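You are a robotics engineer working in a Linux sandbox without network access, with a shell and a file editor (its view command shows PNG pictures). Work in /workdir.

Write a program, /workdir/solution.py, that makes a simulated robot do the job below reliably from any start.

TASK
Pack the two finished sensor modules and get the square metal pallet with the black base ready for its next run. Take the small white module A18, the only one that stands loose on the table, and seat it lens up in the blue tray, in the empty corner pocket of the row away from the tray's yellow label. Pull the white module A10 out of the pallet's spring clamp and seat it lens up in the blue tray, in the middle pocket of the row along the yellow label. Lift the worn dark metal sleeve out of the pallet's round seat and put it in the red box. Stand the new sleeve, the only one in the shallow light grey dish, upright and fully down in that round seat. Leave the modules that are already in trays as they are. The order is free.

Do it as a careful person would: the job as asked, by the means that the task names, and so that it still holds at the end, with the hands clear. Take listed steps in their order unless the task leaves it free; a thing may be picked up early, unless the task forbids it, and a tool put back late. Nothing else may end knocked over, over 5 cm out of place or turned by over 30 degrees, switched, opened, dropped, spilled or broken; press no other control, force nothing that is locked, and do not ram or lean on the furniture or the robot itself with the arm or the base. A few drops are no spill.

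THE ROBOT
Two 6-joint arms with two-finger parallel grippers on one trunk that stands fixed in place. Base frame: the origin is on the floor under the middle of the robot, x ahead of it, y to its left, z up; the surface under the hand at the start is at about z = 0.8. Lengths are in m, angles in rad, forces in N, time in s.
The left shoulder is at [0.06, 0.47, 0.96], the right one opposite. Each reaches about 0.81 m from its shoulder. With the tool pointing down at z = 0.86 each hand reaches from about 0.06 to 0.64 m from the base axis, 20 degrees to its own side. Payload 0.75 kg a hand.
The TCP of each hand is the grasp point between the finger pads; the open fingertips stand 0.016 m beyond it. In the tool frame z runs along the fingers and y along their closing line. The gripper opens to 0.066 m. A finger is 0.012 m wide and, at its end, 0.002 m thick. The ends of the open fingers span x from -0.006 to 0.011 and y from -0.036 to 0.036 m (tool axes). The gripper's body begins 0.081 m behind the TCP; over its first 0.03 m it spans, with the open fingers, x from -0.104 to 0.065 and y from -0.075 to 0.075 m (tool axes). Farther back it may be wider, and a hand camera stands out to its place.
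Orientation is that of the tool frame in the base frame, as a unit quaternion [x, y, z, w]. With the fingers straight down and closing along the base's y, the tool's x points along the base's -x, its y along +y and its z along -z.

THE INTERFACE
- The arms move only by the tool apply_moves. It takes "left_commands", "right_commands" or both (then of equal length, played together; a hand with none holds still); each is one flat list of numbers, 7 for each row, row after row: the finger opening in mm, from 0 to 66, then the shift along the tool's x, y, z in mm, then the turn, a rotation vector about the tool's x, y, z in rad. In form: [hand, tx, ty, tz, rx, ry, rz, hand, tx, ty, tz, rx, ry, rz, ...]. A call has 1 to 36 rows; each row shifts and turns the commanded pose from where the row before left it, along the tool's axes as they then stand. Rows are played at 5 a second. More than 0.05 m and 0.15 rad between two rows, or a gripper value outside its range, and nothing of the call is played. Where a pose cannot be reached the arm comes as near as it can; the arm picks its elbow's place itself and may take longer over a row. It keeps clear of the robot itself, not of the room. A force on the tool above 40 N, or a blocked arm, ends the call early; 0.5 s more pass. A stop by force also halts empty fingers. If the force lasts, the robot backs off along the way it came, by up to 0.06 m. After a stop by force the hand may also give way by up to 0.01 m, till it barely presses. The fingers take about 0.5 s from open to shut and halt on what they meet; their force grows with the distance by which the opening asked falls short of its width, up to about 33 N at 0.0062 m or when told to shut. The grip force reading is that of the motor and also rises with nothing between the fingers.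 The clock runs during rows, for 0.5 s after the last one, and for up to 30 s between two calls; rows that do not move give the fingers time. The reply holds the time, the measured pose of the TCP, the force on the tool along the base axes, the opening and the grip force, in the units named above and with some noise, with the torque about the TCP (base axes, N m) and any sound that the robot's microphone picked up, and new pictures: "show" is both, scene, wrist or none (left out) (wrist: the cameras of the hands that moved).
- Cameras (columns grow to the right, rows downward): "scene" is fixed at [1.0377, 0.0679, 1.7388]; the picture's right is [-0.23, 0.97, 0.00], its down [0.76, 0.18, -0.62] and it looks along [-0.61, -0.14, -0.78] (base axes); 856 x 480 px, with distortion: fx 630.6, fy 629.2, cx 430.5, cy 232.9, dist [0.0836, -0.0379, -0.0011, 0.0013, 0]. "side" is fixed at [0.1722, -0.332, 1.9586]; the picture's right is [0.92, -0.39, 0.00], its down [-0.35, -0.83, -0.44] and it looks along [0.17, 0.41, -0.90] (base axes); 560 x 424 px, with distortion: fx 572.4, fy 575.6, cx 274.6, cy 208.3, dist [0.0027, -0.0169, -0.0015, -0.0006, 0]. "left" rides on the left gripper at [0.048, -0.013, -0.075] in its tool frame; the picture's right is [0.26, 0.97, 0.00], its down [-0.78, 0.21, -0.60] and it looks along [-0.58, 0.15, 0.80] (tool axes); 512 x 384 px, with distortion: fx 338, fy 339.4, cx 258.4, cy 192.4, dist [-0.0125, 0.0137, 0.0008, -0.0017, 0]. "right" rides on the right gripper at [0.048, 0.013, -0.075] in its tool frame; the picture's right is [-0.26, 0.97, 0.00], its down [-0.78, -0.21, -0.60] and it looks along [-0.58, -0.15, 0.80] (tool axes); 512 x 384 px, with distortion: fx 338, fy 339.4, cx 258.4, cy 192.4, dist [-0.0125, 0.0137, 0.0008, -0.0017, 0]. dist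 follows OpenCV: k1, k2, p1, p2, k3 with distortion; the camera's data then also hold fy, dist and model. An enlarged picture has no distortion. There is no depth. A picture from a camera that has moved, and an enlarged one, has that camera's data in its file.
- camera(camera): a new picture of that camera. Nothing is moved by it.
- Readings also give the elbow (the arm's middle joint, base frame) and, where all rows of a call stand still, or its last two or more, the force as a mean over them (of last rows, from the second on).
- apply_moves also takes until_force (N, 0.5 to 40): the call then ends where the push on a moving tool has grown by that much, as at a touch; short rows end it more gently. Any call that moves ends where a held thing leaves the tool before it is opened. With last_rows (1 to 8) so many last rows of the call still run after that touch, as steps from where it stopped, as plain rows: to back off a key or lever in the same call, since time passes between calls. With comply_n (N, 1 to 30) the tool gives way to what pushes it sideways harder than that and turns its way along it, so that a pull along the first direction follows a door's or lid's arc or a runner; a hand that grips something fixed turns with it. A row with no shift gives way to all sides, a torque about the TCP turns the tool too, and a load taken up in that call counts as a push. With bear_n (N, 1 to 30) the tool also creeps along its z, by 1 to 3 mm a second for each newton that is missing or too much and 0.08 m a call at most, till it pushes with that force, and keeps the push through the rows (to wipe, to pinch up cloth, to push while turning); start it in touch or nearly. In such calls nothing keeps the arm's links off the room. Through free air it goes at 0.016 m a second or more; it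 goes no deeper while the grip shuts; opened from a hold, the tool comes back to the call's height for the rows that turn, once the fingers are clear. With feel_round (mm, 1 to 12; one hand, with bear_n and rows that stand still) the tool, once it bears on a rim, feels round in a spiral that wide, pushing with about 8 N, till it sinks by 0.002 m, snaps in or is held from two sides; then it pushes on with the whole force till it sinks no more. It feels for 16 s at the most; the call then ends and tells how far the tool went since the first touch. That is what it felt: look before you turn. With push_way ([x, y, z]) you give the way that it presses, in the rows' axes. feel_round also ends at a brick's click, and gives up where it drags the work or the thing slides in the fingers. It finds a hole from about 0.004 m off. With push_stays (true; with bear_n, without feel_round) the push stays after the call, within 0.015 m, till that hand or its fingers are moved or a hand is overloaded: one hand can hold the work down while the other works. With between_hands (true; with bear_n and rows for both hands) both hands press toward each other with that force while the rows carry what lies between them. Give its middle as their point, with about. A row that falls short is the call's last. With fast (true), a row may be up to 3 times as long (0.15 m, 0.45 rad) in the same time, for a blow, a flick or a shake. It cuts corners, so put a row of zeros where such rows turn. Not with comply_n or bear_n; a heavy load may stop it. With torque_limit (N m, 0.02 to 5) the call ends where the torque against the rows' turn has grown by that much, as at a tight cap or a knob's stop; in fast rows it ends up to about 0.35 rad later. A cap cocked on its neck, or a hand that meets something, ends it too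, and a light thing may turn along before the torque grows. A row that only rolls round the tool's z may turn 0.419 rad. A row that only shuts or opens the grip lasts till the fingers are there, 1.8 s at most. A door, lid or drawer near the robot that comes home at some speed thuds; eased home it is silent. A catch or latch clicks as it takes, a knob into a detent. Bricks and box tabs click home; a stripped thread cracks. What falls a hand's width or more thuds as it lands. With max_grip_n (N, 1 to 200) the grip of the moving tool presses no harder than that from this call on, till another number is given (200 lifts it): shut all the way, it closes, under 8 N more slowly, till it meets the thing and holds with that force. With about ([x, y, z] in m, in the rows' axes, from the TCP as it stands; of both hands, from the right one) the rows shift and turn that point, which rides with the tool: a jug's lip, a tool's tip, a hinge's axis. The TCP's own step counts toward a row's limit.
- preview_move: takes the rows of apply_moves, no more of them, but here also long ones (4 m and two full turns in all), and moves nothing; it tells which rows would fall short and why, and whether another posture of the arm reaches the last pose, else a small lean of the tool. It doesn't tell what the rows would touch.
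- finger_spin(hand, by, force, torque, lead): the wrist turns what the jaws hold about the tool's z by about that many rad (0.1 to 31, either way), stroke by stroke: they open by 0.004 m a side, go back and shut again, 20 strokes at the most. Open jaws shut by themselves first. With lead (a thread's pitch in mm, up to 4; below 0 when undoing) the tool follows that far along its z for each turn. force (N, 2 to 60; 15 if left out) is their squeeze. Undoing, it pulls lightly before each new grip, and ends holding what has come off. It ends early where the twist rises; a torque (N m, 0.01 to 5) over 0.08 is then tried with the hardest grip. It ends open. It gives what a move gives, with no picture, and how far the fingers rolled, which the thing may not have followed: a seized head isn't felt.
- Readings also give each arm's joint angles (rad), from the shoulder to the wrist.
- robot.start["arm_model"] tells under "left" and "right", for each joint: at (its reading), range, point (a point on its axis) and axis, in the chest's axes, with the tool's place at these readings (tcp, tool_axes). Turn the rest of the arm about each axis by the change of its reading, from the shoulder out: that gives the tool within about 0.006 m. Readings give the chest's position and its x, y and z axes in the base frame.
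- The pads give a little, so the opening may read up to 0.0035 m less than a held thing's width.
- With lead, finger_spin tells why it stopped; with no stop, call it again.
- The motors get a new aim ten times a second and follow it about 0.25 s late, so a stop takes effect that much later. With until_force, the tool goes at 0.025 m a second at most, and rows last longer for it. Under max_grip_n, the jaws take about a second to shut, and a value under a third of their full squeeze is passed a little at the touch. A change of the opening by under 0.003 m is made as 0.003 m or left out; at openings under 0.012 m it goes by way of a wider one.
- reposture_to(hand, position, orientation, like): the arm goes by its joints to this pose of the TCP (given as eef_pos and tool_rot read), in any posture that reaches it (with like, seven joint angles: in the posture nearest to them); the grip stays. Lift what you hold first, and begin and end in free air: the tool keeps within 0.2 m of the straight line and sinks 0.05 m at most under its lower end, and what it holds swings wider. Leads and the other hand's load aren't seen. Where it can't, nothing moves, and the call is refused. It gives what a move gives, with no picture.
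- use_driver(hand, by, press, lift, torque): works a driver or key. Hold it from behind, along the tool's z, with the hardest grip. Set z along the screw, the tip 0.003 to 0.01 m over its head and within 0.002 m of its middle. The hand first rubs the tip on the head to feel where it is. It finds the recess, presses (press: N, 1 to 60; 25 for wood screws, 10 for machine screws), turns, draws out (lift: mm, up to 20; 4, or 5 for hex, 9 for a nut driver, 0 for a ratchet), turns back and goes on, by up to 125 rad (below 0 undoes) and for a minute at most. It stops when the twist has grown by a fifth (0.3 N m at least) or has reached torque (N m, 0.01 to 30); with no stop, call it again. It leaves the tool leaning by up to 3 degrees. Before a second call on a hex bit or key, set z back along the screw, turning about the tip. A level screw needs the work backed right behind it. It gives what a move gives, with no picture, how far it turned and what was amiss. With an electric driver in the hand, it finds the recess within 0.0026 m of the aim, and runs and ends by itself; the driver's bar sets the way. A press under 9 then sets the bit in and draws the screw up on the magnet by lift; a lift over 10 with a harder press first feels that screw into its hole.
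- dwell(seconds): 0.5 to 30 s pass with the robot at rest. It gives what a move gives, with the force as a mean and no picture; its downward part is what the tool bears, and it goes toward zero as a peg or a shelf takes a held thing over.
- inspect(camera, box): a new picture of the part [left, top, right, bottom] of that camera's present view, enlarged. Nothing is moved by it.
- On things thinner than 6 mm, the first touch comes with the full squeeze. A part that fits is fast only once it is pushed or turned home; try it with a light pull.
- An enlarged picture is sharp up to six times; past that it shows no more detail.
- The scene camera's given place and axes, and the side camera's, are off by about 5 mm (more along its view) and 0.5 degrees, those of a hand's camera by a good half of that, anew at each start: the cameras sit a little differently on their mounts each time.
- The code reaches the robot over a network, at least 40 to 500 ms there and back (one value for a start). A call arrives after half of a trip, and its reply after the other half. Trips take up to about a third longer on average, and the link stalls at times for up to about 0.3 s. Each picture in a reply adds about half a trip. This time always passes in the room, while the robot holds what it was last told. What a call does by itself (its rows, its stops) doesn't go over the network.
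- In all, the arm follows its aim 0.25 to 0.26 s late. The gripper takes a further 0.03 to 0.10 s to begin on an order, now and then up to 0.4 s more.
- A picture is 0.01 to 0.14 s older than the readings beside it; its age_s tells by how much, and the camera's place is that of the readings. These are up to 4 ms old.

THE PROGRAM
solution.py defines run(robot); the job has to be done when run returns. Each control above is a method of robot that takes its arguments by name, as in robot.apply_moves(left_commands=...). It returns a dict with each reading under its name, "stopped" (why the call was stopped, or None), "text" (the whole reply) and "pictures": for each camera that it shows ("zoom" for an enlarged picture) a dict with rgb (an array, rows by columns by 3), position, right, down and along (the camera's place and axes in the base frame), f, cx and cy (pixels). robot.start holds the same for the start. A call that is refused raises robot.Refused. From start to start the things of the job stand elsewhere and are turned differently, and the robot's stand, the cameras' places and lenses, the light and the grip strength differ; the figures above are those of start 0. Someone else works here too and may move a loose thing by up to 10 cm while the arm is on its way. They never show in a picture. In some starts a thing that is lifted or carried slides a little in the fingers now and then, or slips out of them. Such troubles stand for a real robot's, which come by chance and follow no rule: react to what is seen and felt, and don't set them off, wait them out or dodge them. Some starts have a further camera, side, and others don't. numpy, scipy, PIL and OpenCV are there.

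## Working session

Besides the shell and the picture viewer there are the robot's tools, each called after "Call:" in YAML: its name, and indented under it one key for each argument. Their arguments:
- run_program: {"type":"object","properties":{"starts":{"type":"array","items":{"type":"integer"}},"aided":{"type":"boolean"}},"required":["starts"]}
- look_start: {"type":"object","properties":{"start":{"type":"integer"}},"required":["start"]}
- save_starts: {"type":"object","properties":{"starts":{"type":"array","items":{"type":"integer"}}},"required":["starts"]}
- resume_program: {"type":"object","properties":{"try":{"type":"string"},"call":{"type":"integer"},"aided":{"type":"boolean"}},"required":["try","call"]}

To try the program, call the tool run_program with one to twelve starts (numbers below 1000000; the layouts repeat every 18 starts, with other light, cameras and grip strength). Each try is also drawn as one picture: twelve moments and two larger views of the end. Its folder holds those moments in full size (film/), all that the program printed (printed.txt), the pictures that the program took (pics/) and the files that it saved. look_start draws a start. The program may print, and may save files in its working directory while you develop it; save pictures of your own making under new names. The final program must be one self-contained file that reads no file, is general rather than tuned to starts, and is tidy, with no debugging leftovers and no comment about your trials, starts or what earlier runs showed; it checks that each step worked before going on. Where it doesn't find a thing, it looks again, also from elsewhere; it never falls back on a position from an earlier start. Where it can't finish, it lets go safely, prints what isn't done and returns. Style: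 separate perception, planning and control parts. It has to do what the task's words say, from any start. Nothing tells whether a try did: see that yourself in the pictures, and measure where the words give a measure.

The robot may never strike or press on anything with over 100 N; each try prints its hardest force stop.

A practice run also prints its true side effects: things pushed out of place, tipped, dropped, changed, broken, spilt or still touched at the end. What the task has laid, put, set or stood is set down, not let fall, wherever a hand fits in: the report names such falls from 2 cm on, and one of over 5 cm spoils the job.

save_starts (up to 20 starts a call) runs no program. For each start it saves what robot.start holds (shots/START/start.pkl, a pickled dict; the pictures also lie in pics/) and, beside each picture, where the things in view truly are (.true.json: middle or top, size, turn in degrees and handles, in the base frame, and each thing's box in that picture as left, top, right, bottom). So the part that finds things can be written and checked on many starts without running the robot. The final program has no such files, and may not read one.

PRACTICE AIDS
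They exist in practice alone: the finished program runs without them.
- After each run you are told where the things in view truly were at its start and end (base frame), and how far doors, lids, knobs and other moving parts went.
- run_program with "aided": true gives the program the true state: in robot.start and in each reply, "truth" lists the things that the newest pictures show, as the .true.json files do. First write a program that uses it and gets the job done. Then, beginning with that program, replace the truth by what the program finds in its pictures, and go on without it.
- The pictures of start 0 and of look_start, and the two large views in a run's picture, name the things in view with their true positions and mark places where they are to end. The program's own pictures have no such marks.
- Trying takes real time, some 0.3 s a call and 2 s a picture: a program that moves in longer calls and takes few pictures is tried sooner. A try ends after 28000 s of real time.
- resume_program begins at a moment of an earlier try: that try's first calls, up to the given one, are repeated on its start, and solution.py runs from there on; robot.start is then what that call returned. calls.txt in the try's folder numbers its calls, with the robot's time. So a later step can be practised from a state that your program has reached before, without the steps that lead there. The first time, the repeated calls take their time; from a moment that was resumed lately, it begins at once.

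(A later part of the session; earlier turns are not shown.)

Call:
run_program:
  starts: [212,213,214,215,216,217,218,219,220,221,222,223]
  aided: false

```text
start 212: the program ran to its end; ended at 408 s after 122 calls; force stops 0; side effects: none; picture: runs/032_start212/film.png
truly, at the start (base frame, m): sensor module middle [0.564, 0.03, 0.814], turned 163.0 degrees; blue module tray back right pocket top [0.47, -0.174, 0.805], turned -90.0 degrees; sensor module middle [0.403, 0.076, 0.872], turned -90.0 degrees; blue module tray front middle pocket top [0.416, -0.12, 0.805], turned -90.0 degrees; worn lens sleeve middle [0.454, 0.092, 0.858], turned -90.0 degrees; red reject box middle [0.396, 0.267, 0.817], turned -92.0 degrees; lens sleeve middle [0.628, 0.135, 0.815], turned -90.0 degrees; round pallet seat top [0.454, 0.092, 0.847], turned -90.0 degrees; nest jaw middle [0.413, 0.045, 0.852], slid to 0.0004 (shut 0.0, open 0.006); workpiece pallet middle [0.433, 0.08, 0.835], turned -90.0 degrees; blue module tray middle [0.443, -0.12, 0.807], turned -90.0 degrees; sensor module middle [0.47, -0.066, 0.819], turned -90.0 degrees; pressure knob middle [0.585, 0.32, 0.866], turned to 0.0 degrees (shut -90.0, open 45.0); sleeve dish middle [0.628, 0.135, 0.808], turned -86.0 degrees; air valve lever middle [0.585, 0.421, 0.865], turned to 0.0 degrees (shut 0.0, open 90.0)
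truly, at the end (base frame, m): sensor module middle [0.471, -0.175, 0.819], turned 89.0 degrees; blue module tray back right pocket top [0.47, -0.174, 0.805], turned -90.0 degrees; sensor module middle [0.415, -0.121, 0.819], turned -90.0 degrees; blue module tray front middle pocket top [0.416, -0.12, 0.805], turned -90.0 degrees; worn lens sleeve middle [0.393, 0.268, 0.815], turned -122.0 degrees; red reject box middle [0.396, 0.267, 0.817], turned -92.0 degrees; lens sleeve middle [0.453, 0.092, 0.858], turned -63.0 degrees; round pallet seat top [0.454, 0.092, 0.847], turned -90.0 degrees; air valve lever middle [0.585, 0.421, 0.865], turned to 0.0 degrees (shut 0.0, open 90.0); pressure knob middle [0.585, 0.32, 0.866], turned to 0.0 degrees (shut -90.0, open 45.0); trim dial middle [0.55, -0.518, 0.849], turned to 0.0 degrees (shut -90.0, open 90.0); alcohol dispenser dish middle [0.565, 0.55, 0.863], slid to -0.0 (shut 0.0, open 0.005); store button middle [0.542, -0.572, 0.843], slid to -0.0 (shut 0.0, open 0.003); blue module tray middle [0.443, -0.12, 0.807], turned -90.0 degrees; workpiece pallet middle [0.433, 0.08, 0.835], turned -90.0 degrees; alcohol dispenser middle [0.565, 0.55, 0.827], turned -90.0 degrees
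truly, parts that move: nest jaw slides from 0 (shut) to 6 (open) mm: 0.4 at the start, -0 to 0.5 on the way, -0 at the end; pressure knob turns from -90 (shut) to 45 (open) degrees: 0 at the start, 0 to 0 on the way, 0 at the end; air valve lever turns from 0 (shut) to 90 (open) degrees: 0 at the start, 0 to 0 on the way, 0 at the end; alcohol dispenser dish slides from 0 (shut) to 5 (open) mm: -0 at the start, -0 to -0 on the way, -0 at the end; trim dial turns from -90 (shut) to 90 (open) degrees: 0 at the start, 0 to 0 on the way, 0 at the end; store button slides from 0 (shut) to 3 (open) mm: -0 at the start, -0 to -0 on the way, -0 at the end; test button slides from 0 (shut) to 3 (open) mm: -0 at the start, -0 to -0 on the way, -0 at the end
new is not where it was

start 213: the program ran to its end; ended at 305 s after 86 calls; force stops 0; side effects: none; picture: runs/032_start213/film.png
truly, at the start (base frame, m): sensor module middle [0.642, -0.106, 0.814], turned 128.0 degrees; blue module tray back right pocket top [0.444, -0.324, 0.805], turned -90.0 degrees; sensor module middle [0.377, -0.074, 0.872], turned -90.0 degrees; blue module tray front middle pocket top [0.39, -0.27, 0.805], turned -90.0 degrees; worn lens sleeve middle [0.428, -0.058, 0.858], turned -90.0 degrees; red reject box middle [0.303, 0.13, 0.817], turned -140.0 degrees; lens sleeve middle [0.602, -0.015, 0.815], turned -90.0 degrees; round pallet seat top [0.428, -0.058, 0.847], turned -90.0 degrees; nest jaw middle [0.387, -0.105, 0.852], slid to 0.0004 (shut 0.0, open 0.006); workpiece pallet middle [0.407, -0.07, 0.835], turned -90.0 degrees; pressure knob middle [0.585, 0.17, 0.866], turned to 0.0 degrees (shut -90.0, open 45.0); sensor module middle [0.444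, -0.216, 0.819], turned -90.0 degrees; blue module tray middle [0.417, -0.27, 0.807], turned -90.0 degrees; air valve lever middle [0.585, 0.271, 0.865], turned to 0.0 degrees (shut 0.0, open 90.0); sleeve dish middle [0.602, -0.015, 0.808], turned -86.0 degrees; alcohol dispenser dish middle [0.565, 0.4, 0.863], slid to -0.0 (shut 0.0, open 0.005)
truly, at the end (base frame, m): sensor module middle [0.444, -0.323, 0.819], turned 89.0 degrees; blue module tray back right pocket top [0.444, -0.324, 0.805], turned -90.0 degrees; sensor module middle [0.391, -0.27, 0.819], turned -90.0 degrees; blue module tray front middle pocket top [0.39, -0.27, 0.805], turned -90.0 degrees; worn lens sleeve middle [0.298, 0.128, 0.815], turned -35.0 degrees; red reject box middle [0.303, 0.13, 0.817], turned -140.0 degrees; lens sleeve middle [0.427, -0.058, 0.858], turned -31.0 degrees; round pallet seat top [0.428, -0.058, 0.847], turned -90.0 degrees; blue module tray middle [0.417, -0.27, 0.807], turned -90.0 degrees; sensor module middle [0.444, -0.216, 0.819], turned -90.0 degrees; nest jaw middle [0.387, -0.105, 0.852], slid to -0.0 (shut 0.0, open 0.006); alcohol dispenser dish middle [0.565, 0.4, 0.863], slid to -0.0 (shut 0.0, open 0.005); alcohol dispenser middle [0.565, 0.4, 0.827], turned -90.0 degrees; air valve lever middle [0.585, 0.271, 0.865], turned to 0.0 degrees (shut 0.0, open 90.0); foam cleaning sponge middle [0.56, 0.48, 0.813]; workpiece pallet middle [0.407, -0.07, 0.835], turned -90.0 degrees
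truly, parts that move: nest jaw slides from 0 (shut) to 6 (open) mm: 0.4 at the start, -0 to 0.5 on the way, -0 at the end; pressure knob turns from -90 (shut) to 45 (open) degrees: 0 at the start, 0 to 0 on the way, 0 at the end; air valve lever turns from 0 (shut) to 90 (open) degrees: 0 at the start, 0 to 0 on the way, 0 at the end; alcohol dispenser dish slides from 0 (shut) to 5 (open) mm: -0 at the start, -0 to -0 on the way, -0 at the end; pallet stopper slides from 0 (shut) to 12 (open) mm: -0 at the start, -0 to -0 on the way, -0 at the end

start 214: the program ran to its end; ended at 355 s after 109 calls; force stops 0; side effects: none; picture: runs/032_start214/film.png
truly, at the start (base frame, m): sensor module middle [0.551, 0.007, 0.814], turned -52.0 degrees; blue module tray back right pocket top [0.476, -0.074, 0.805], turned -90.0 degrees; sensor module middle [0.409, 0.176, 0.872], turned -90.0 degrees; blue module tray front middle pocket top [0.422, -0.02, 0.805], turned -90.0 degrees; worn lens sleeve middle [0.46, 0.192, 0.858], turned -90.0 degrees; red reject box middle [0.374, 0.375, 0.817], turned 125.0 degrees; lens sleeve middle [0.634, 0.235, 0.815], turned -90.0 degrees; round pallet seat top [0.46, 0.192, 0.847], turned -90.0 degrees; blue module tray middle [0.449, -0.02, 0.807], turned -90.0 degrees; sensor module middle [0.476, 0.034, 0.819], turned -90.0 degrees; nest jaw middle [0.419, 0.145, 0.852], slid to 0.0004 (shut 0.0, open 0.006); workpiece pallet middle [0.439, 0.18, 0.835], turned -90.0 degrees; pressure knob middle [0.635, 0.42, 0.866], turned to 0.0 degrees (shut -90.0, open 45.0); sensor module middle [0.636, -0.219, 0.819], turned -88.0 degrees; sleeve dish middle [0.634, 0.235, 0.808], turned -86.0 degrees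; sensor module middle [0.637, -0.273, 0.819], turned -88.0 degrees
truly, at the end (base frame, m): sensor module middle [0.477, -0.073, 0.819], turned -90.0 degrees; blue module tray back right pocket top [0.476, -0.074, 0.805], turned -90.0 degrees; sensor module middle [0.422, -0.019, 0.819], turned 89.0 degrees; blue module tray front middle pocket top [0.422, -0.02, 0.805], turned -90.0 degrees; worn lens sleeve middle [0.369, 0.374, 0.815], turned -101.0 degrees; red reject box middle [0.374, 0.375, 0.817], turned 125.0 degrees; lens sleeve middle [0.459, 0.191, 0.858], turned -47.0 degrees; round pallet seat top [0.46, 0.192, 0.847], turned -90.0 degrees; nest jaw middle [0.419, 0.145, 0.852], slid to -0.0 (shut 0.0, open 0.006); workpiece pallet middle [0.439, 0.18, 0.835], turned -90.0 degrees; trim dial middle [0.6, -0.418, 0.849], turned to 0.0 degrees (shut -90.0, open 90.0); store button middle [0.592, -0.472, 0.843], slid to -0.0 (shut 0.0, open 0.003); test button middle [0.592, -0.505, 0.843], slid to -0.0 (shut 0.0, open 0.003); pressure knob middle [0.635, 0.42, 0.866], turned to 0.0 degrees (shut -90.0, open 45.0)
truly, parts that move: nest jaw slides from 0 (shut) to 6 (open) mm: 0.4 at the start, -0 to 0.6 on the way, -0 at the end; pressure knob turns from -90 (shut) to 45 (open) degrees: 0 at the start, 0 to 0 on the way, 0 at the end; trim dial turns from -90 (shut) to 90 (open) degrees: 0 at the start, 0 to 0 on the way, 0 at the end; store button slides from 0 (shut) to 3 (open) mm: -0 at the start, -0 to -0 on the way, -0 at the end; test button slides from 0 (shut) to 3 (open) mm: -0 at the start, -0 to -0 on the way, -0 at the end; air valve lever turns from 0 (shut) to 90 (open) degrees: 0 at the start, 0 to 0 on the way, 0 at the end
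new does not go down into its place

start 215: the program ran to its end; ended at 352 s after 116 calls; force stops 0; side effects: none; picture: runs/032_start215/film.png
truly, at the start (base frame, m): sensor module middle [0.602, -0.24, 0.814], turned -74.0 degrees; blue module tray back right pocket top [0.482, -0.224, 0.805], turned -90.0 degrees; sensor module middle [0.415, 0.026, 0.872], turned -90.0 degrees; blue module tray front middle pocket top [0.428, -0.17, 0.805], turned -90.0 degrees; worn lens sleeve middle [0.466, 0.042, 0.858], turned -90.0 degrees; red reject box middle [0.528, 0.284, 0.817], turned -178.0 degrees; lens sleeve middle [0.64, 0.085, 0.815], turned -90.0 degrees; round pallet seat top [0.466, 0.042, 0.847], turned -90.0 degrees; nest jaw middle [0.425, -0.005, 0.852], slid to 0.0004 (shut 0.0, open 0.006); workpiece pallet middle [0.445, 0.03, 0.835], turned -90.0 degrees; return button middle [0.644, -0.752, 0.855], slid to -0.0 (shut 0.0, open 0.003); feed button middle [0.644, -0.805, 0.855], slid to -0.0 (shut 0.0, open 0.003); test button middle [0.642, -0.655, 0.843], slid to -0.0 (shut 0.0, open 0.003); sensor module middle [0.482, -0.116, 0.819], turned -90.0 degrees; store button middle [0.642, -0.622, 0.843], slid to -0.0 (shut 0.0, open 0.003); emergency stop button middle [0.66, -0.872, 0.881], slid to 0.0 (shut 0.0, open 0.007)
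truly, at the end (base frame, m): sensor module middle [0.48, -0.224, 0.819], turned -90.0 degrees; blue module tray back right pocket top [0.481, -0.224, 0.805], turned -90.0 degrees; sensor module middle [0.427, -0.171, 0.819], turned -90.0 degrees; blue module tray front middle pocket top [0.427, -0.17, 0.805], turned -90.0 degrees; worn lens sleeve middle [0.523, 0.283, 0.815], turned -88.0 degrees; red reject box middle [0.528, 0.284, 0.817], turned -178.0 degrees; lens sleeve middle [0.466, 0.041, 0.858], turned -149.0 degrees; round pallet seat top [0.466, 0.042, 0.847], turned -90.0 degrees; blue module tray middle [0.454, -0.17, 0.807], turned -90.0 degrees; sensor module middle [0.481, -0.116, 0.819], turned -90.0 degrees
truly, parts that move: nest jaw slides from 0 (shut) to 6 (open) mm: 0.4 at the start, -0 to 0.6 on the way, -0 at the end; return button slides from 0 (shut) to 3 (open) mm: -0 at the start, -0 to -0 on the way, -0 at the end; feed button slides from 0 (shut) to 3 (open) mm: -0 at the start, -0 to -0 on the way, -0 at the end; test button slides from 0 (shut) to 3 (open) mm: -0 at the start, -0 to -0 on the way, -0 at the end; store button slides from 0 (shut) to 3 (open) mm: -0 at the start, -0 to -0 on the way, -0 at the end; emergency stop button slides from 0 (shut) to 7 (open) mm: 0 at the start, 0 to 0 on the way, 0 at the end; nest switch turns from 0 (shut) to 90 (open) degrees: 0 at the start, 0 to 0 on the way, 0 at the end; pressure knob turns from -90 (shut) to 45 (open) degrees: 0 at the start, 0 to 0 on the way, 0 at the end

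start 216: the program ran to its end; ended at 645 s after 236 calls; force stops 0; side effects: module was pushed out of place; picture: runs/032_start216/film.png
truly, at the start (base frame, m): sensor module middle [0.564, -0.031, 0.814], turned 37.0 degrees; blue module tray back right pocket top [0.448, -0.124, 0.805], turned -90.0 degrees; sensor module middle [0.381, 0.126, 0.872], turned -90.0 degrees; blue module tray front middle pocket top [0.394, -0.07, 0.805], turned -90.0 degrees; worn lens sleeve middle [0.432, 0.142, 0.858], turned -90.0 degrees; red reject box middle [0.408, 0.353, 0.817], turned -44.0 degrees; lens sleeve middle [0.606, 0.185, 0.815], turned -90.0 degrees; round pallet seat top [0.432, 0.142, 0.847], turned -90.0 degrees; nest jaw middle [0.391, 0.095, 0.852], slid to 0.0004 (shut 0.0, open 0.006); blue module tray middle [0.421, -0.07, 0.807], turned -90.0 degrees; workpiece pallet middle [0.411, 0.13, 0.835], turned -90.0 degrees; sensor module middle [0.448, -0.016, 0.819], turned -90.0 degrees; sensor module middle [0.608, -0.269, 0.819], turned -89.0 degrees; pressure knob middle [0.585, 0.37, 0.866], turned to 0.0 degrees (shut -90.0, open 45.0); sleeve dish middle [0.606, 0.185, 0.808], turned -86.0 degrees; sensor module middle [0.609, -0.323, 0.819], turned -89.0 degrees
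truly, at the end (base frame, m): sensor module middle [0.65, -0.079, 0.814], turned -19.0 degrees; blue module tray back right pocket top [0.445, -0.123, 0.805], turned -91.0 degrees; sensor module middle [0.392, -0.069, 0.819], turned 90.0 degrees; blue module tray front middle pocket top [0.392, -0.069, 0.805], turned -91.0 degrees; worn lens sleeve middle [0.405, 0.351, 0.815], turned -73.0 degrees; red reject box middle [0.408, 0.353, 0.817], turned -44.0 degrees; lens sleeve middle [0.431, 0.142, 0.858], turned -94.0 degrees; round pallet seat top [0.432, 0.142, 0.847], turned -90.0 degrees; workpiece pallet middle [0.411, 0.13, 0.835], turned -90.0 degrees; trim dial middle [0.55, -0.468, 0.849], turned to 0.0 degrees (shut -90.0, open 90.0); nest jaw middle [0.391, 0.095, 0.852], slid to -0.0 (shut 0.0, open 0.006); pressure knob middle [0.585, 0.37, 0.866], turned to 0.0 degrees (shut -90.0, open 45.0); store button middle [0.542, -0.522, 0.843], slid to -0.0 (shut 0.0, open 0.003); air valve lever middle [0.585, 0.471, 0.865], turned to 0.0 degrees (shut 0.0, open 90.0); test button middle [0.542, -0.555, 0.843], slid to -0.0 (shut 0.0, open 0.003); sensor module middle [0.446, -0.124, 0.819], turned -92.0 degrees
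truly, parts that move: nest jaw slides from 0 (shut) to 6 (open) mm: 0.4 at the start, -0 to 0.6 on the way, -0 at the end; pressure knob turns from -90 (shut) to 45 (open) degrees: 0 at the start, 0 to 0 on the way, 0 at the end; air valve lever turns from 0 (shut) to 90 (open) degrees: 0 at the start, 0 to 0 on the way, 0 at the end; trim dial turns from -90 (shut) to 90 (open) degrees: 0 at the start, 0 to 0 on the way, 0 at the end; store button slides from 0 (shut) to 3 (open) mm: -0 at the start, -0 to -0 on the way, -0 at the end; test button slides from 0 (shut) to 3 (open) mm: -0 at the start, -0 to -0 on the way, -0 at the end; alcohol dispenser dish slides from 0 (shut) to 5 (open) mm: -0 at the start, -0 to -0 on the way, -0 at the end; tester hood turns from 0 (shut) to 105 (open) degrees: -0 at the start, -0 to -0 on the way, -0 at the end
A18 is not where it was
the fingers did not close on A18
A18 is not where it was
A18 cannot be taken where it seems to be
A18 cannot be taken where it seems to be
A18 cannot be taken where it seems to be
A18 cannot be taken where it seems to be
A18 cannot be taken where it seems to be
A18 cannot be taken where it seems to be

start 217: the program ran to its end; ended at 337 s after 95 calls; force stops 0; side effects: none; picture: runs/032_start217/film.png
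truly, at the start (base frame, m): sensor module middle [0.602, 0.039, 0.814], turned -76.0 degrees; blue module tray back right pocket top [0.362, -0.124, 0.805], turned -90.0 degrees; sensor module middle [0.295, 0.126, 0.872], turned -90.0 degrees; blue module tray front middle pocket top [0.308, -0.07, 0.805], turned -90.0 degrees; worn lens sleeve middle [0.346, 0.142, 0.858], turned -90.0 degrees; red reject box middle [0.323, 0.372, 0.817], turned -167.0 degrees; lens sleeve middle [0.52, 0.185, 0.815], turned -90.0 degrees; round pallet seat top [0.346, 0.142, 0.847], turned -90.0 degrees; sensor module middle [0.362, -0.016, 0.819], turned -90.0 degrees; blue module tray middle [0.335, -0.07, 0.807], turned -90.0 degrees; nest jaw middle [0.305, 0.095, 0.852], slid to 0.0004 (shut 0.0, open 0.006); workpiece pallet middle [0.325, 0.13, 0.835], turned -90.0 degrees; pressure knob middle [0.585, 0.37, 0.866], turned to 0.0 degrees (shut -90.0, open 45.0); sleeve dish middle [0.52, 0.185, 0.808], turned -86.0 degrees; air valve lever middle [0.585, 0.471, 0.865], turned to 0.0 degrees (shut 0.0, open 90.0); sensor module middle [0.522, -0.269, 0.819], turned -89.0 degrees
truly, at the end (base frame, m): sensor module middle [0.357, -0.124, 0.819], turned -91.0 degrees; blue module tray back right pocket top [0.357, -0.123, 0.805], turned -91.0 degrees; sensor module middle [0.305, -0.069, 0.819], turned 89.0 degrees; blue module tray front middle pocket top [0.304, -0.069, 0.805], turned -91.0 degrees; worn lens sleeve middle [0.32, 0.371, 0.815], turned -46.0 degrees; red reject box middle [0.323, 0.372, 0.817], turned -167.0 degrees; lens sleeve middle [0.346, 0.142, 0.858], turned -79.0 degrees; round pallet seat top [0.346, 0.142, 0.847], turned -90.0 degrees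; workpiece pallet middle [0.325, 0.13, 0.835], turned -90.0 degrees; nest jaw middle [0.305, 0.095, 0.852], slid to -0.0 (shut 0.0, open 0.006); sensor module middle [0.524, -0.377, 0.819], turned -89.0 degrees; sensor module middle [0.523, -0.323, 0.819], turned -89.0 degrees; trim dial middle [0.55, -0.468, 0.849], turned to 0.0 degrees (shut -90.0, open 90.0); pressure knob middle [0.585, 0.37, 0.866], turned to 0.0 degrees (shut -90.0, open 45.0); sensor module middle [0.522, -0.269, 0.819], turned -89.0 degrees; air valve lever middle [0.585, 0.471, 0.865], turned to 0.0 degrees (shut 0.0, open 90.0)
truly, parts that move: nest jaw slides from 0 (shut) to 6 (open) mm: 0.4 at the start, -0 to 0.6 on the way, -0 at the end; pressure knob turns from -90 (shut) to 45 (open) degrees: 0 at the start, 0 to 0 on the way, 0 at the end; air valve lever turns from 0 (shut) to 90 (open) degrees: 0 at the start, 0 to 0 on the way, 0 at the end; trim dial turns from -90 (shut) to 90 (open) degrees: 0 at the start, 0 to 0 on the way, 0 at the end; alcohol dispenser dish slides from 0 (shut) to 5 (open) mm: -0 at the start, -0 to -0 on the way, -0 at the end

start 218: the program ran to its end; ended at 312 s after 89 calls; force stops 0; side effects: none; picture: runs/032_start218/film.png
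truly, at the start (base frame, m): sensor module middle [0.517, -0.031, 0.814], turned 176.0 degrees; blue module tray back right pocket top [0.369, -0.124, 0.805], turned -90.0 degrees; sensor module middle [0.302, 0.126, 0.872], turned -90.0 degrees; blue module tray front middle pocket top [0.315, -0.07, 0.805], turned -90.0 degrees; worn lens sleeve middle [0.353, 0.142, 0.858], turned -90.0 degrees; red reject box middle [0.418, 0.42, 0.817], turned 123.0 degrees; lens sleeve middle [0.527, 0.185, 0.815], turned -90.0 degrees; round pallet seat top [0.353, 0.142, 0.847], turned -90.0 degrees; return button middle [0.544, -0.652, 0.855], slid to -0.0 (shut 0.0, open 0.003); feed button middle [0.544, -0.705, 0.855], slid to -0.0 (shut 0.0, open 0.003); nest jaw middle [0.312, 0.095, 0.852], slid to 0.0004 (shut 0.0, open 0.006); workpiece pallet middle [0.332, 0.13, 0.835], turned -90.0 degrees; test button middle [0.542, -0.555, 0.843], slid to -0.0 (shut 0.0, open 0.003); emergency stop button middle [0.56, -0.772, 0.881], slid to 0.0 (shut 0.0, open 0.007); nest switch middle [0.595, -0.65, 0.861], turned to 0.0 degrees (shut 0.0, open 90.0); store button middle [0.542, -0.522, 0.843], slid to -0.0 (shut 0.0, open 0.003)
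truly, at the end (base frame, m): sensor module middle [0.369, -0.128, 0.819], turned -90.0 degrees; blue module tray back right pocket top [0.369, -0.127, 0.805], turned -89.0 degrees; sensor module middle [0.313, -0.072, 0.819], turned 91.0 degrees; blue module tray front middle pocket top [0.314, -0.073, 0.805], turned -89.0 degrees; worn lens sleeve middle [0.415, 0.418, 0.815], turned -78.0 degrees; red reject box middle [0.418, 0.42, 0.817], turned 123.0 degrees; lens sleeve middle [0.353, 0.142, 0.858], turned -90.0 degrees; round pallet seat top [0.353, 0.142, 0.847], turned -90.0 degrees; workpiece pallet middle [0.332, 0.13, 0.835], turned -90.0 degrees; nest jaw middle [0.312, 0.095, 0.852], slid to -0.0 (shut 0.0, open 0.006); trim dial middle [0.55, -0.468, 0.849], turned to 0.0 degrees (shut -90.0, open 90.0); sensor module middle [0.531, -0.377, 0.819], turned -89.0 degrees; pressure knob middle [0.585, 0.37, 0.866], turned to 0.0 degrees (shut -90.0, open 45.0); sensor module middle [0.53, -0.323, 0.819], turned -89.0 degrees; store button middle [0.542, -0.522, 0.843], slid to -0.0 (shut 0.0, open 0.003); air valve lever middle [0.585, 0.471, 0.865], turned to 0.0 degrees (shut 0.0, open 90.0)
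truly, parts that move: return button slides from 0 (shut) to 3 (open) mm: -0 at the start, -0 to -0 on the way, -0 at the end; feed button slides from 0 (shut) to 3 (open) mm: -0 at the start, -0 to -0 on the way, -0 at the end; nest jaw slides from 0 (shut) to 6 (open) mm: 0.4 at the start, -0 to 0.6 on the way, -0 at the end; test button slides from 0 (shut) to 3 (open) mm: -0 at the start, -0 to -0 on the way, -0 at the end; emergency stop button slides from 0 (shut) to 7 (open) mm: 0 at the start, 0 to 0 on the way, 0 at the end; nest switch turns from 0 (shut) to 90 (open) degrees: 0 at the start, 0 to 0 on the way, 0 at the end; store button slides from 0 (shut) to 3 (open) mm: -0 at the start, -0 to -0 on the way, -0 at the end; trim dial turns from -90 (shut) to 90 (open) degrees: 0 at the start, 0 to 0 on the way, 0 at the end

start 219: the program ran to its end; ended at 327 s after 90 calls; force stops 0; side effects: none; picture: runs/032_start219/film.png
truly, at the start (base frame, m): sensor module middle [0.484, -0.002, 0.814], turned 19.0 degrees; blue module tray back right pocket top [0.327, -0.124, 0.805], turned -90.0 degrees; sensor module middle [0.26, 0.126, 0.872], turned -90.0 degrees; blue module tray front middle pocket top [0.273, -0.07, 0.805], turned -90.0 degrees; worn lens sleeve middle [0.311, 0.142, 0.858], turned -90.0 degrees; red reject box middle [0.317, 0.416, 0.817], turned 7.0 degrees; lens sleeve middle [0.485, 0.185, 0.815], turned -90.0 degrees; round pallet seat top [0.311, 0.142, 0.847], turned -90.0 degrees; sensor module middle [0.327, -0.016, 0.819], turned -90.0 degrees; nest jaw middle [0.27, 0.095, 0.852], slid to 0.0004 (shut 0.0, open 0.006); blue module tray middle [0.3, -0.07, 0.807], turned -90.0 degrees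; workpiece pallet middle [0.29, 0.13, 0.835], turned -90.0 degrees; pressure knob middle [0.535, 0.37, 0.866], turned to 0.0 degrees (shut -90.0, open 45.0); sleeve dish middle [0.485, 0.185, 0.808], turned -86.0 degrees; air valve lever middle [0.535, 0.471, 0.865], turned to 0.0 degrees (shut 0.0, open 90.0); hex key middle [0.59, 0.17, 0.802], turned -78.0 degrees
truly, at the end (base frame, m): sensor module middle [0.326, -0.125, 0.819], turned -91.0 degrees; blue module tray back right pocket top [0.327, -0.124, 0.805], turned -90.0 degrees; sensor module middle [0.273, -0.071, 0.819], turned -90.0 degrees; blue module tray front middle pocket top [0.273, -0.07, 0.805], turned -90.0 degrees; worn lens sleeve middle [0.314, 0.414, 0.815], turned -51.0 degrees; red reject box middle [0.317, 0.416, 0.817], turned 7.0 degrees; lens sleeve middle [0.31, 0.142, 0.858], turned -75.0 degrees; round pallet seat top [0.311, 0.142, 0.847], turned -90.0 degrees; pressure knob middle [0.535, 0.37, 0.866], turned to 0.0 degrees (shut -90.0, open 45.0); trim dial middle [0.5, -0.468, 0.849], turned to 0.0 degrees (shut -90.0, open 90.0); workpiece pallet middle [0.29, 0.13, 0.835], turned -90.0 degrees; sensor module middle [0.489, -0.377, 0.819], turned -89.0 degrees; air valve lever middle [0.535, 0.471, 0.865], turned to 0.0 degrees (shut 0.0, open 90.0); sensor module middle [0.488, -0.323, 0.819], turned -89.0 degrees; nest jaw middle [0.27, 0.095, 0.852], slid to -0.0 (shut 0.0, open 0.006); store button middle [0.492, -0.522, 0.843], slid to -0.0 (shut 0.0, open 0.003)
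truly, parts that move: nest jaw slides from 0 (shut) to 6 (open) mm: 0.4 at the start, -0 to 0.5 on the way, -0 at the end; pressure knob turns from -90 (shut) to 45 (open) degrees: 0 at the start, 0 to 0 on the way, 0 at the end; air valve lever turns from 0 (shut) to 90 (open) degrees: 0 at the start, 0 to 0 on the way, 0 at the end; alcohol dispenser dish slides from 0 (shut) to 5 (open) mm: -0 at the start, -0 to -0 on the way, -0 at the end; trim dial turns from -90 (shut) to 90 (open) degrees: 0 at the start, 0 to 0 on the way, 0 at the end; store button slides from 0 (shut) to 3 (open) mm: -0 at the start, -0 to -0 on the way, -0 at the end

start 220: the program ran to its end; ended at 351 s after 100 calls; force stops 0; side effects: none; picture: runs/032_start220/film.png
truly, at the start (base frame, m): sensor module middle [0.45, 0.037, 0.814], turned -74.0 degrees; blue module tray back right pocket top [0.363, -0.124, 0.805], turned -90.0 degrees; sensor module middle [0.296, 0.126, 0.872], turned -90.0 degrees; blue module tray front middle pocket top [0.309, -0.07, 0.805], turned -90.0 degrees; worn lens sleeve middle [0.347, 0.142, 0.858], turned -90.0 degrees; red reject box middle [0.334, 0.365, 0.817], turned -112.0 degrees; lens sleeve middle [0.521, 0.185, 0.815], turned -90.0 degrees; round pallet seat top [0.347, 0.142, 0.847], turned -90.0 degrees; sensor module middle [0.363, -0.016, 0.819], turned -90.0 degrees; blue module tray middle [0.336, -0.07, 0.807], turned -90.0 degrees; pressure knob middle [0.585, 0.37, 0.866], turned to 0.0 degrees (shut -90.0, open 45.0); nest jaw middle [0.306, 0.095, 0.852], slid to 0.0004 (shut 0.0, open 0.006); air valve lever middle [0.585, 0.471, 0.865], turned to 0.0 degrees (shut 0.0, open 90.0);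 workpiece pallet middle [0.326, 0.13, 0.835], turned -90.0 degrees; alcohol dispenser dish middle [0.565, 0.6, 0.863], slid to -0.0 (shut 0.0, open 0.005); alcohol dispenser middle [0.565, 0.6, 0.827], turned -90.0 degrees
truly, at the end (base frame, m): sensor module middle [0.362, -0.124, 0.819], turned -90.0 degrees; blue module tray back right pocket top [0.363, -0.124, 0.805], turned -90.0 degrees; sensor module middle [0.309, -0.071, 0.819], turned -90.0 degrees; blue module tray front middle pocket top [0.309, -0.07, 0.805], turned -90.0 degrees; worn lens sleeve middle [0.33, 0.365, 0.815], turned 10.0 degrees; red reject box middle [0.334, 0.365, 0.817], turned -112.0 degrees; lens sleeve middle [0.347, 0.142, 0.858], turned -75.0 degrees; round pallet seat top [0.347, 0.142, 0.847], turned -90.0 degrees; workpiece pallet middle [0.326, 0.13, 0.835], turned -90.0 degrees; nest jaw middle [0.306, 0.095, 0.852], slid to -0.0 (shut 0.0, open 0.006); sensor module middle [0.525, -0.377, 0.819], turned -89.0 degrees; trim dial middle [0.55, -0.468, 0.849], turned to 0.0 degrees (shut -90.0, open 90.0); sensor module middle [0.524, -0.323, 0.819], turned -89.0 degrees; pressure knob middle [0.585, 0.37, 0.866], turned to 0.0 degrees (shut -90.0, open 45.0); air valve lever middle [0.585, 0.471, 0.865], turned to 0.0 degrees (shut 0.0, open 90.0); sensor module middle [0.523, -0.269, 0.819], turned -89.0 degrees
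truly, parts that move: pressure knob turns from -90 (shut) to 45 (open) degrees: 0 at the start, 0 to 0 on the way, 0 at the end; nest jaw slides from 0 (shut) to 6 (open) mm: 0.4 at the start, -0 to 0.6 on the way, -0 at the end; air valve lever turns from 0 (shut) to 90 (open) degrees: 0 at the start, 0 to 0 on the way, 0 at the end; alcohol dispenser dish slides from 0 (shut) to 5 (open) mm: -0 at the start, -0 to -0 on the way, -0 at the end; trim dial turns from -90 (shut) to 90 (open) degrees: 0 at the start, 0 to 0 on the way, 0 at the end; store button slides from 0 (shut) to 3 (open) mm: -0 at the start, -0 to -0 on the way, -0 at the end

start 221: the program ran to its end; ended at 407 s after 120 calls; force stops 0; side effects: none; picture: runs/032_start221/film.png
truly, at the start (base frame, m): sensor module middle [0.575, 0.077, 0.814], turned 3.0 degrees; blue module tray back right pocket top [0.425, -0.124, 0.805], turned -90.0 degrees; sensor module middle [0.358, 0.126, 0.872], turned -90.0 degrees; blue module tray front middle pocket top [0.371, -0.07, 0.805], turned -90.0 degrees; worn lens sleeve middle [0.409, 0.142, 0.858], turned -90.0 degrees; red reject box middle [0.312, 0.339, 0.817], turned -100.0 degrees; lens sleeve middle [0.583, 0.185, 0.815], turned -90.0 degrees; round pallet seat top [0.409, 0.142, 0.847], turned -90.0 degrees; pressure knob middle [0.535, 0.37, 0.866], turned to 0.0 degrees (shut -90.0, open 45.0); nest jaw middle [0.368, 0.095, 0.852], slid to 0.0004 (shut 0.0, open 0.006); sensor module middle [0.425, -0.016, 0.819], turned -90.0 degrees; blue module tray middle [0.398, -0.07, 0.807], turned -90.0 degrees; workpiece pallet middle [0.388, 0.13, 0.835], turned -90.0 degrees; air valve lever middle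 [0.535, 0.471, 0.865], turned to 0.0 degrees (shut 0.0, open 90.0); sleeve dish middle [0.583, 0.185, 0.808], turned -86.0 degrees; hex key middle [0.688, 0.17, 0.802], turned -78.0 degrees
truly, at the end (base frame, m): sensor module middle [0.423, -0.124, 0.819], turned 91.0 degrees; blue module tray back right pocket top [0.423, -0.124, 0.805], turned -90.0 degrees; sensor module middle [0.37, -0.071, 0.819], turned -90.0 degrees; blue module tray front middle pocket top [0.369, -0.07, 0.805], turned -90.0 degrees; worn lens sleeve middle [0.309, 0.339, 0.815], turned -108.0 degrees; red reject box middle [0.312, 0.339, 0.817], turned -100.0 degrees; lens sleeve middle [0.408, 0.142, 0.858], turned -90.0 degrees; round pallet seat top [0.409, 0.142, 0.847], turned -90.0 degrees; pressure knob middle [0.535, 0.37, 0.866], turned to 0.0 degrees (shut -90.0, open 45.0); trim dial middle [0.5, -0.468, 0.849], turned to 0.0 degrees (shut -90.0, open 90.0); air valve lever middle [0.535, 0.471, 0.865], turned to 0.0 degrees (shut 0.0, open 90.0); store button middle [0.492, -0.522, 0.843], slid to -0.0 (shut 0.0, open 0.003); workpiece pallet middle [0.388, 0.13, 0.835], turned -90.0 degrees; nest jaw middle [0.368, 0.095, 0.852], slid to -0.0 (shut 0.0, open 0.006); alcohol dispenser dish middle [0.515, 0.6, 0.863], slid to -0.0 (shut 0.0, open 0.005); alcohol dispenser middle [0.515, 0.6, 0.827], turned -90.0 degrees
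truly, parts that move: pressure knob turns from -90 (shut) to 45 (open) degrees: 0 at the start, 0 to 0 on the way, 0 at the end; nest jaw slides from 0 (shut) to 6 (open) mm: 0.4 at the start, -0 to 0.6 on the way, -0 at the end; air valve lever turns from 0 (shut) to 90 (open) degrees: 0 at the start, 0 to 0 on the way, 0 at the end; alcohol dispenser dish slides from 0 (shut) to 5 (open) mm: -0 at the start, -0 to -0 on the way, -0 at the end; return button slides from 0 (shut) to 3 (open) mm: -0 at the start, -0 to -0 on the way, -0 at the end; trim dial turns from -90 (shut) to 90 (open) degrees: 0 at the start, 0 to 0 on the way, 0 at the end; store button slides from 0 (shut) to 3 (open) mm: -0 at the start, -0 to -0 on the way, -0 at the end; pallet stopper slides from 0 (shut) to 12 (open) mm: -0 at the start, -0 to -0 on the way, -0 at the end
the left arm did not get there (stopped in row 3 (left hand): the held thing left the tool; the commanded pose is now the measured one)

start 222: the program ran to its end; ended at 314 s after 91 calls; force stops 0; side effects: none; picture: runs/032_start222/film.png
truly, at the start (base frame, m): sensor module middle [0.493, -0.086, 0.814], turned 79.0 degrees; blue module tray back right pocket top [0.348, -0.074, 0.805], turned -90.0 degrees; sensor module middle [0.281, 0.176, 0.872], turned -90.0 degrees; blue module tray front middle pocket top [0.294, -0.02, 0.805], turned -90.0 degrees; worn lens sleeve middle [0.332, 0.192, 0.858], turned -90.0 degrees; red reject box middle [0.363, 0.466, 0.817], turned 84.0 degrees; lens sleeve middle [0.506, 0.235, 0.815], turned -90.0 degrees; round pallet seat top [0.332, 0.192, 0.847], turned -90.0 degrees; blue module tray middle [0.321, -0.02, 0.807], turned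 -90.0 degrees; sensor module middle [0.348, 0.034, 0.819], turned -90.0 degrees; nest jaw middle [0.291, 0.145, 0.852], slid to 0.0004 (shut 0.0, open 0.006); pressure knob middle [0.585, 0.42, 0.866], turned to 0.0 degrees (shut -90.0, open 45.0); air valve lever middle [0.585, 0.521, 0.865], turned to 0.0 degrees (shut 0.0, open 90.0); workpiece pallet middle [0.311, 0.18, 0.835], turned -90.0 degrees; sleeve dish middle [0.506, 0.235, 0.808], turned -86.0 degrees; sensor module middle [0.508, -0.219, 0.819], turned -89.0 degrees
truly, at the end (base frame, m): sensor module middle [0.348, -0.076, 0.819], turned 90.0 degrees; blue module tray back right pocket top [0.348, -0.076, 0.805], turned -90.0 degrees; sensor module middle [0.294, -0.021, 0.819], turned -90.0 degrees; blue module tray front middle pocket top [0.294, -0.022, 0.805], turned -90.0 degrees; worn lens sleeve middle [0.36, 0.465, 0.815], turned 12.0 degrees; red reject box middle [0.363, 0.466, 0.817], turned 84.0 degrees; lens sleeve middle [0.331, 0.192, 0.858], turned -110.0 degrees; round pallet seat top [0.332, 0.192, 0.847], turned -90.0 degrees; workpiece pallet middle [0.311, 0.18, 0.835], turned -90.0 degrees; nest jaw middle [0.291, 0.145, 0.852], slid to -0.0 (shut 0.0, open 0.006); sensor module middle [0.51, -0.327, 0.819], turned -89.0 degrees; trim dial middle [0.55, -0.418, 0.849], turned to 0.0 degrees (shut -90.0, open 90.0); sensor module middle [0.509, -0.273, 0.819], turned -89.0 degrees; store button middle [0.542, -0.472, 0.843], slid to -0.0 (shut 0.0, open 0.003); pressure knob middle [0.585, 0.42, 0.866], turned to 0.0 degrees (shut -90.0, open 45.0); test button middle [0.542, -0.505, 0.843], slid to -0.0 (shut 0.0, open 0.003)
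truly, parts that move: nest jaw slides from 0 (shut) to 6 (open) mm: 0.4 at the start, -0 to 0.6 on the way, -0 at the end; pressure knob turns from -90 (shut) to 45 (open) degrees: 0 at the start, 0 to 0 on the way, 0 at the end; air valve lever turns from 0 (shut) to 90 (open) degrees: 0 at the start, 0 to 0 on the way, 0 at the end; trim dial turns from -90 (shut) to 90 (open) degrees: 0 at the start, 0 to 0 on the way, 0 at the end; store button slides from 0 (shut) to 3 (open) mm: -0 at the start, -0 to -0 on the way, -0 at the end; test button slides from 0 (shut) to 3 (open) mm: -0 at the start, -0 to -0 on the way, -0 at the end
new is not where it was

start 223: the program ran to its end; ended at 530 s after 164 calls; force stops 0; side effects: none; picture: runs/032_start223/film.png
truly, at the start (base frame, m): sensor module middle [0.602, 0.033, 0.814], turned -109.0 degrees; blue module tray back right pocket top [0.522, -0.124, 0.805], turned -90.0 degrees; sensor module middle [0.455, 0.126, 0.872], turned -90.0 degrees; blue module tray front middle pocket top [0.468, -0.07, 0.805], turned -90.0 degrees; worn lens sleeve middle [0.506, 0.142, 0.858], turned -90.0 degrees; red reject box middle [0.379, 0.405, 0.817], turned 142.0 degrees; lens sleeve middle [0.68, 0.185, 0.815], turned -90.0 degrees; round pallet seat top [0.506, 0.142, 0.847], turned -90.0 degrees; nest jaw middle [0.465, 0.095, 0.852], slid to 0.0004 (shut 0.0, open 0.006); workpiece pallet middle [0.485, 0.13, 0.835], turned -90.0 degrees; pressure knob middle [0.635, 0.37, 0.866], turned to 0.0 degrees (shut -90.0, open 45.0); blue module tray middle [0.495, -0.07, 0.807], turned -90.0 degrees; sensor module middle [0.522, -0.016, 0.819], turned -90.0 degrees; air valve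 lever middle [0.635, 0.471, 0.865], turned to 0.0 degrees (shut 0.0, open 90.0); sleeve dish middle [0.68, 0.185, 0.808], turned -86.0 degrees; alcohol dispenser dish middle [0.615, 0.6, 0.863], slid to -0.0 (shut 0.0, open 0.005)
truly, at the end (base frame, m): sensor module middle [0.521, -0.124, 0.819], turned 90.0 degrees; blue module tray back right pocket top [0.522, -0.124, 0.805], turned -90.0 degrees; sensor module middle [0.467, -0.071, 0.819], turned -90.0 degrees; blue module tray front middle pocket top [0.468, -0.07, 0.805], turned -90.0 degrees; worn lens sleeve middle [0.373, 0.406, 0.815], turned -68.0 degrees; red reject box middle [0.379, 0.405, 0.817], turned 142.0 degrees; lens sleeve middle [0.505, 0.141, 0.858], turned -90.0 degrees; round pallet seat top [0.506, 0.142, 0.847], turned -90.0 degrees; nest jaw middle [0.465, 0.095, 0.852], slid to -0.0 (shut 0.0, open 0.006); workpiece pallet middle [0.485, 0.13, 0.835], turned -90.0 degrees; trim dial middle [0.6, -0.468, 0.849], turned to 0.0 degrees (shut -90.0, open 90.0); pressure knob middle [0.635, 0.37, 0.866], turned to 0.0 degrees (shut -90.0, open 45.0)
truly, parts that move: nest jaw slides from 0 (shut) to 6 (open) mm: 0.4 at the start, -0 to 0.6 on the way, -0 at the end; pressure knob turns from -90 (shut) to 45 (open) degrees: 0 at the start, 0 to 0 on the way, 0 at the end; air valve lever turns from 0 (shut) to 90 (open) degrees: 0 at the start, 0 to 0 on the way, 0 at the end; alcohol dispenser dish slides from 0 (shut) to 5 (open) mm: -0 at the start, -0 to -0 on the way, -0 at the end; trim dial turns from -90 (shut) to 90 (open) degrees: 0 at the start, 0 to 0 on the way, 0 at the end; right spares door turns from 0 (shut) to 110 (open) degrees: 0 at the start, 0 to 0 on the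 way, 0 at the end; store button slides from 0 (shut) to 3 (open) mm: -0 at the start, -0 to -0 on the way, -0 at the end
A18 is not where it was
A18 is not where it was
A18 cannot be taken where it seems to be
A18 cannot be taken where it seems to be
```

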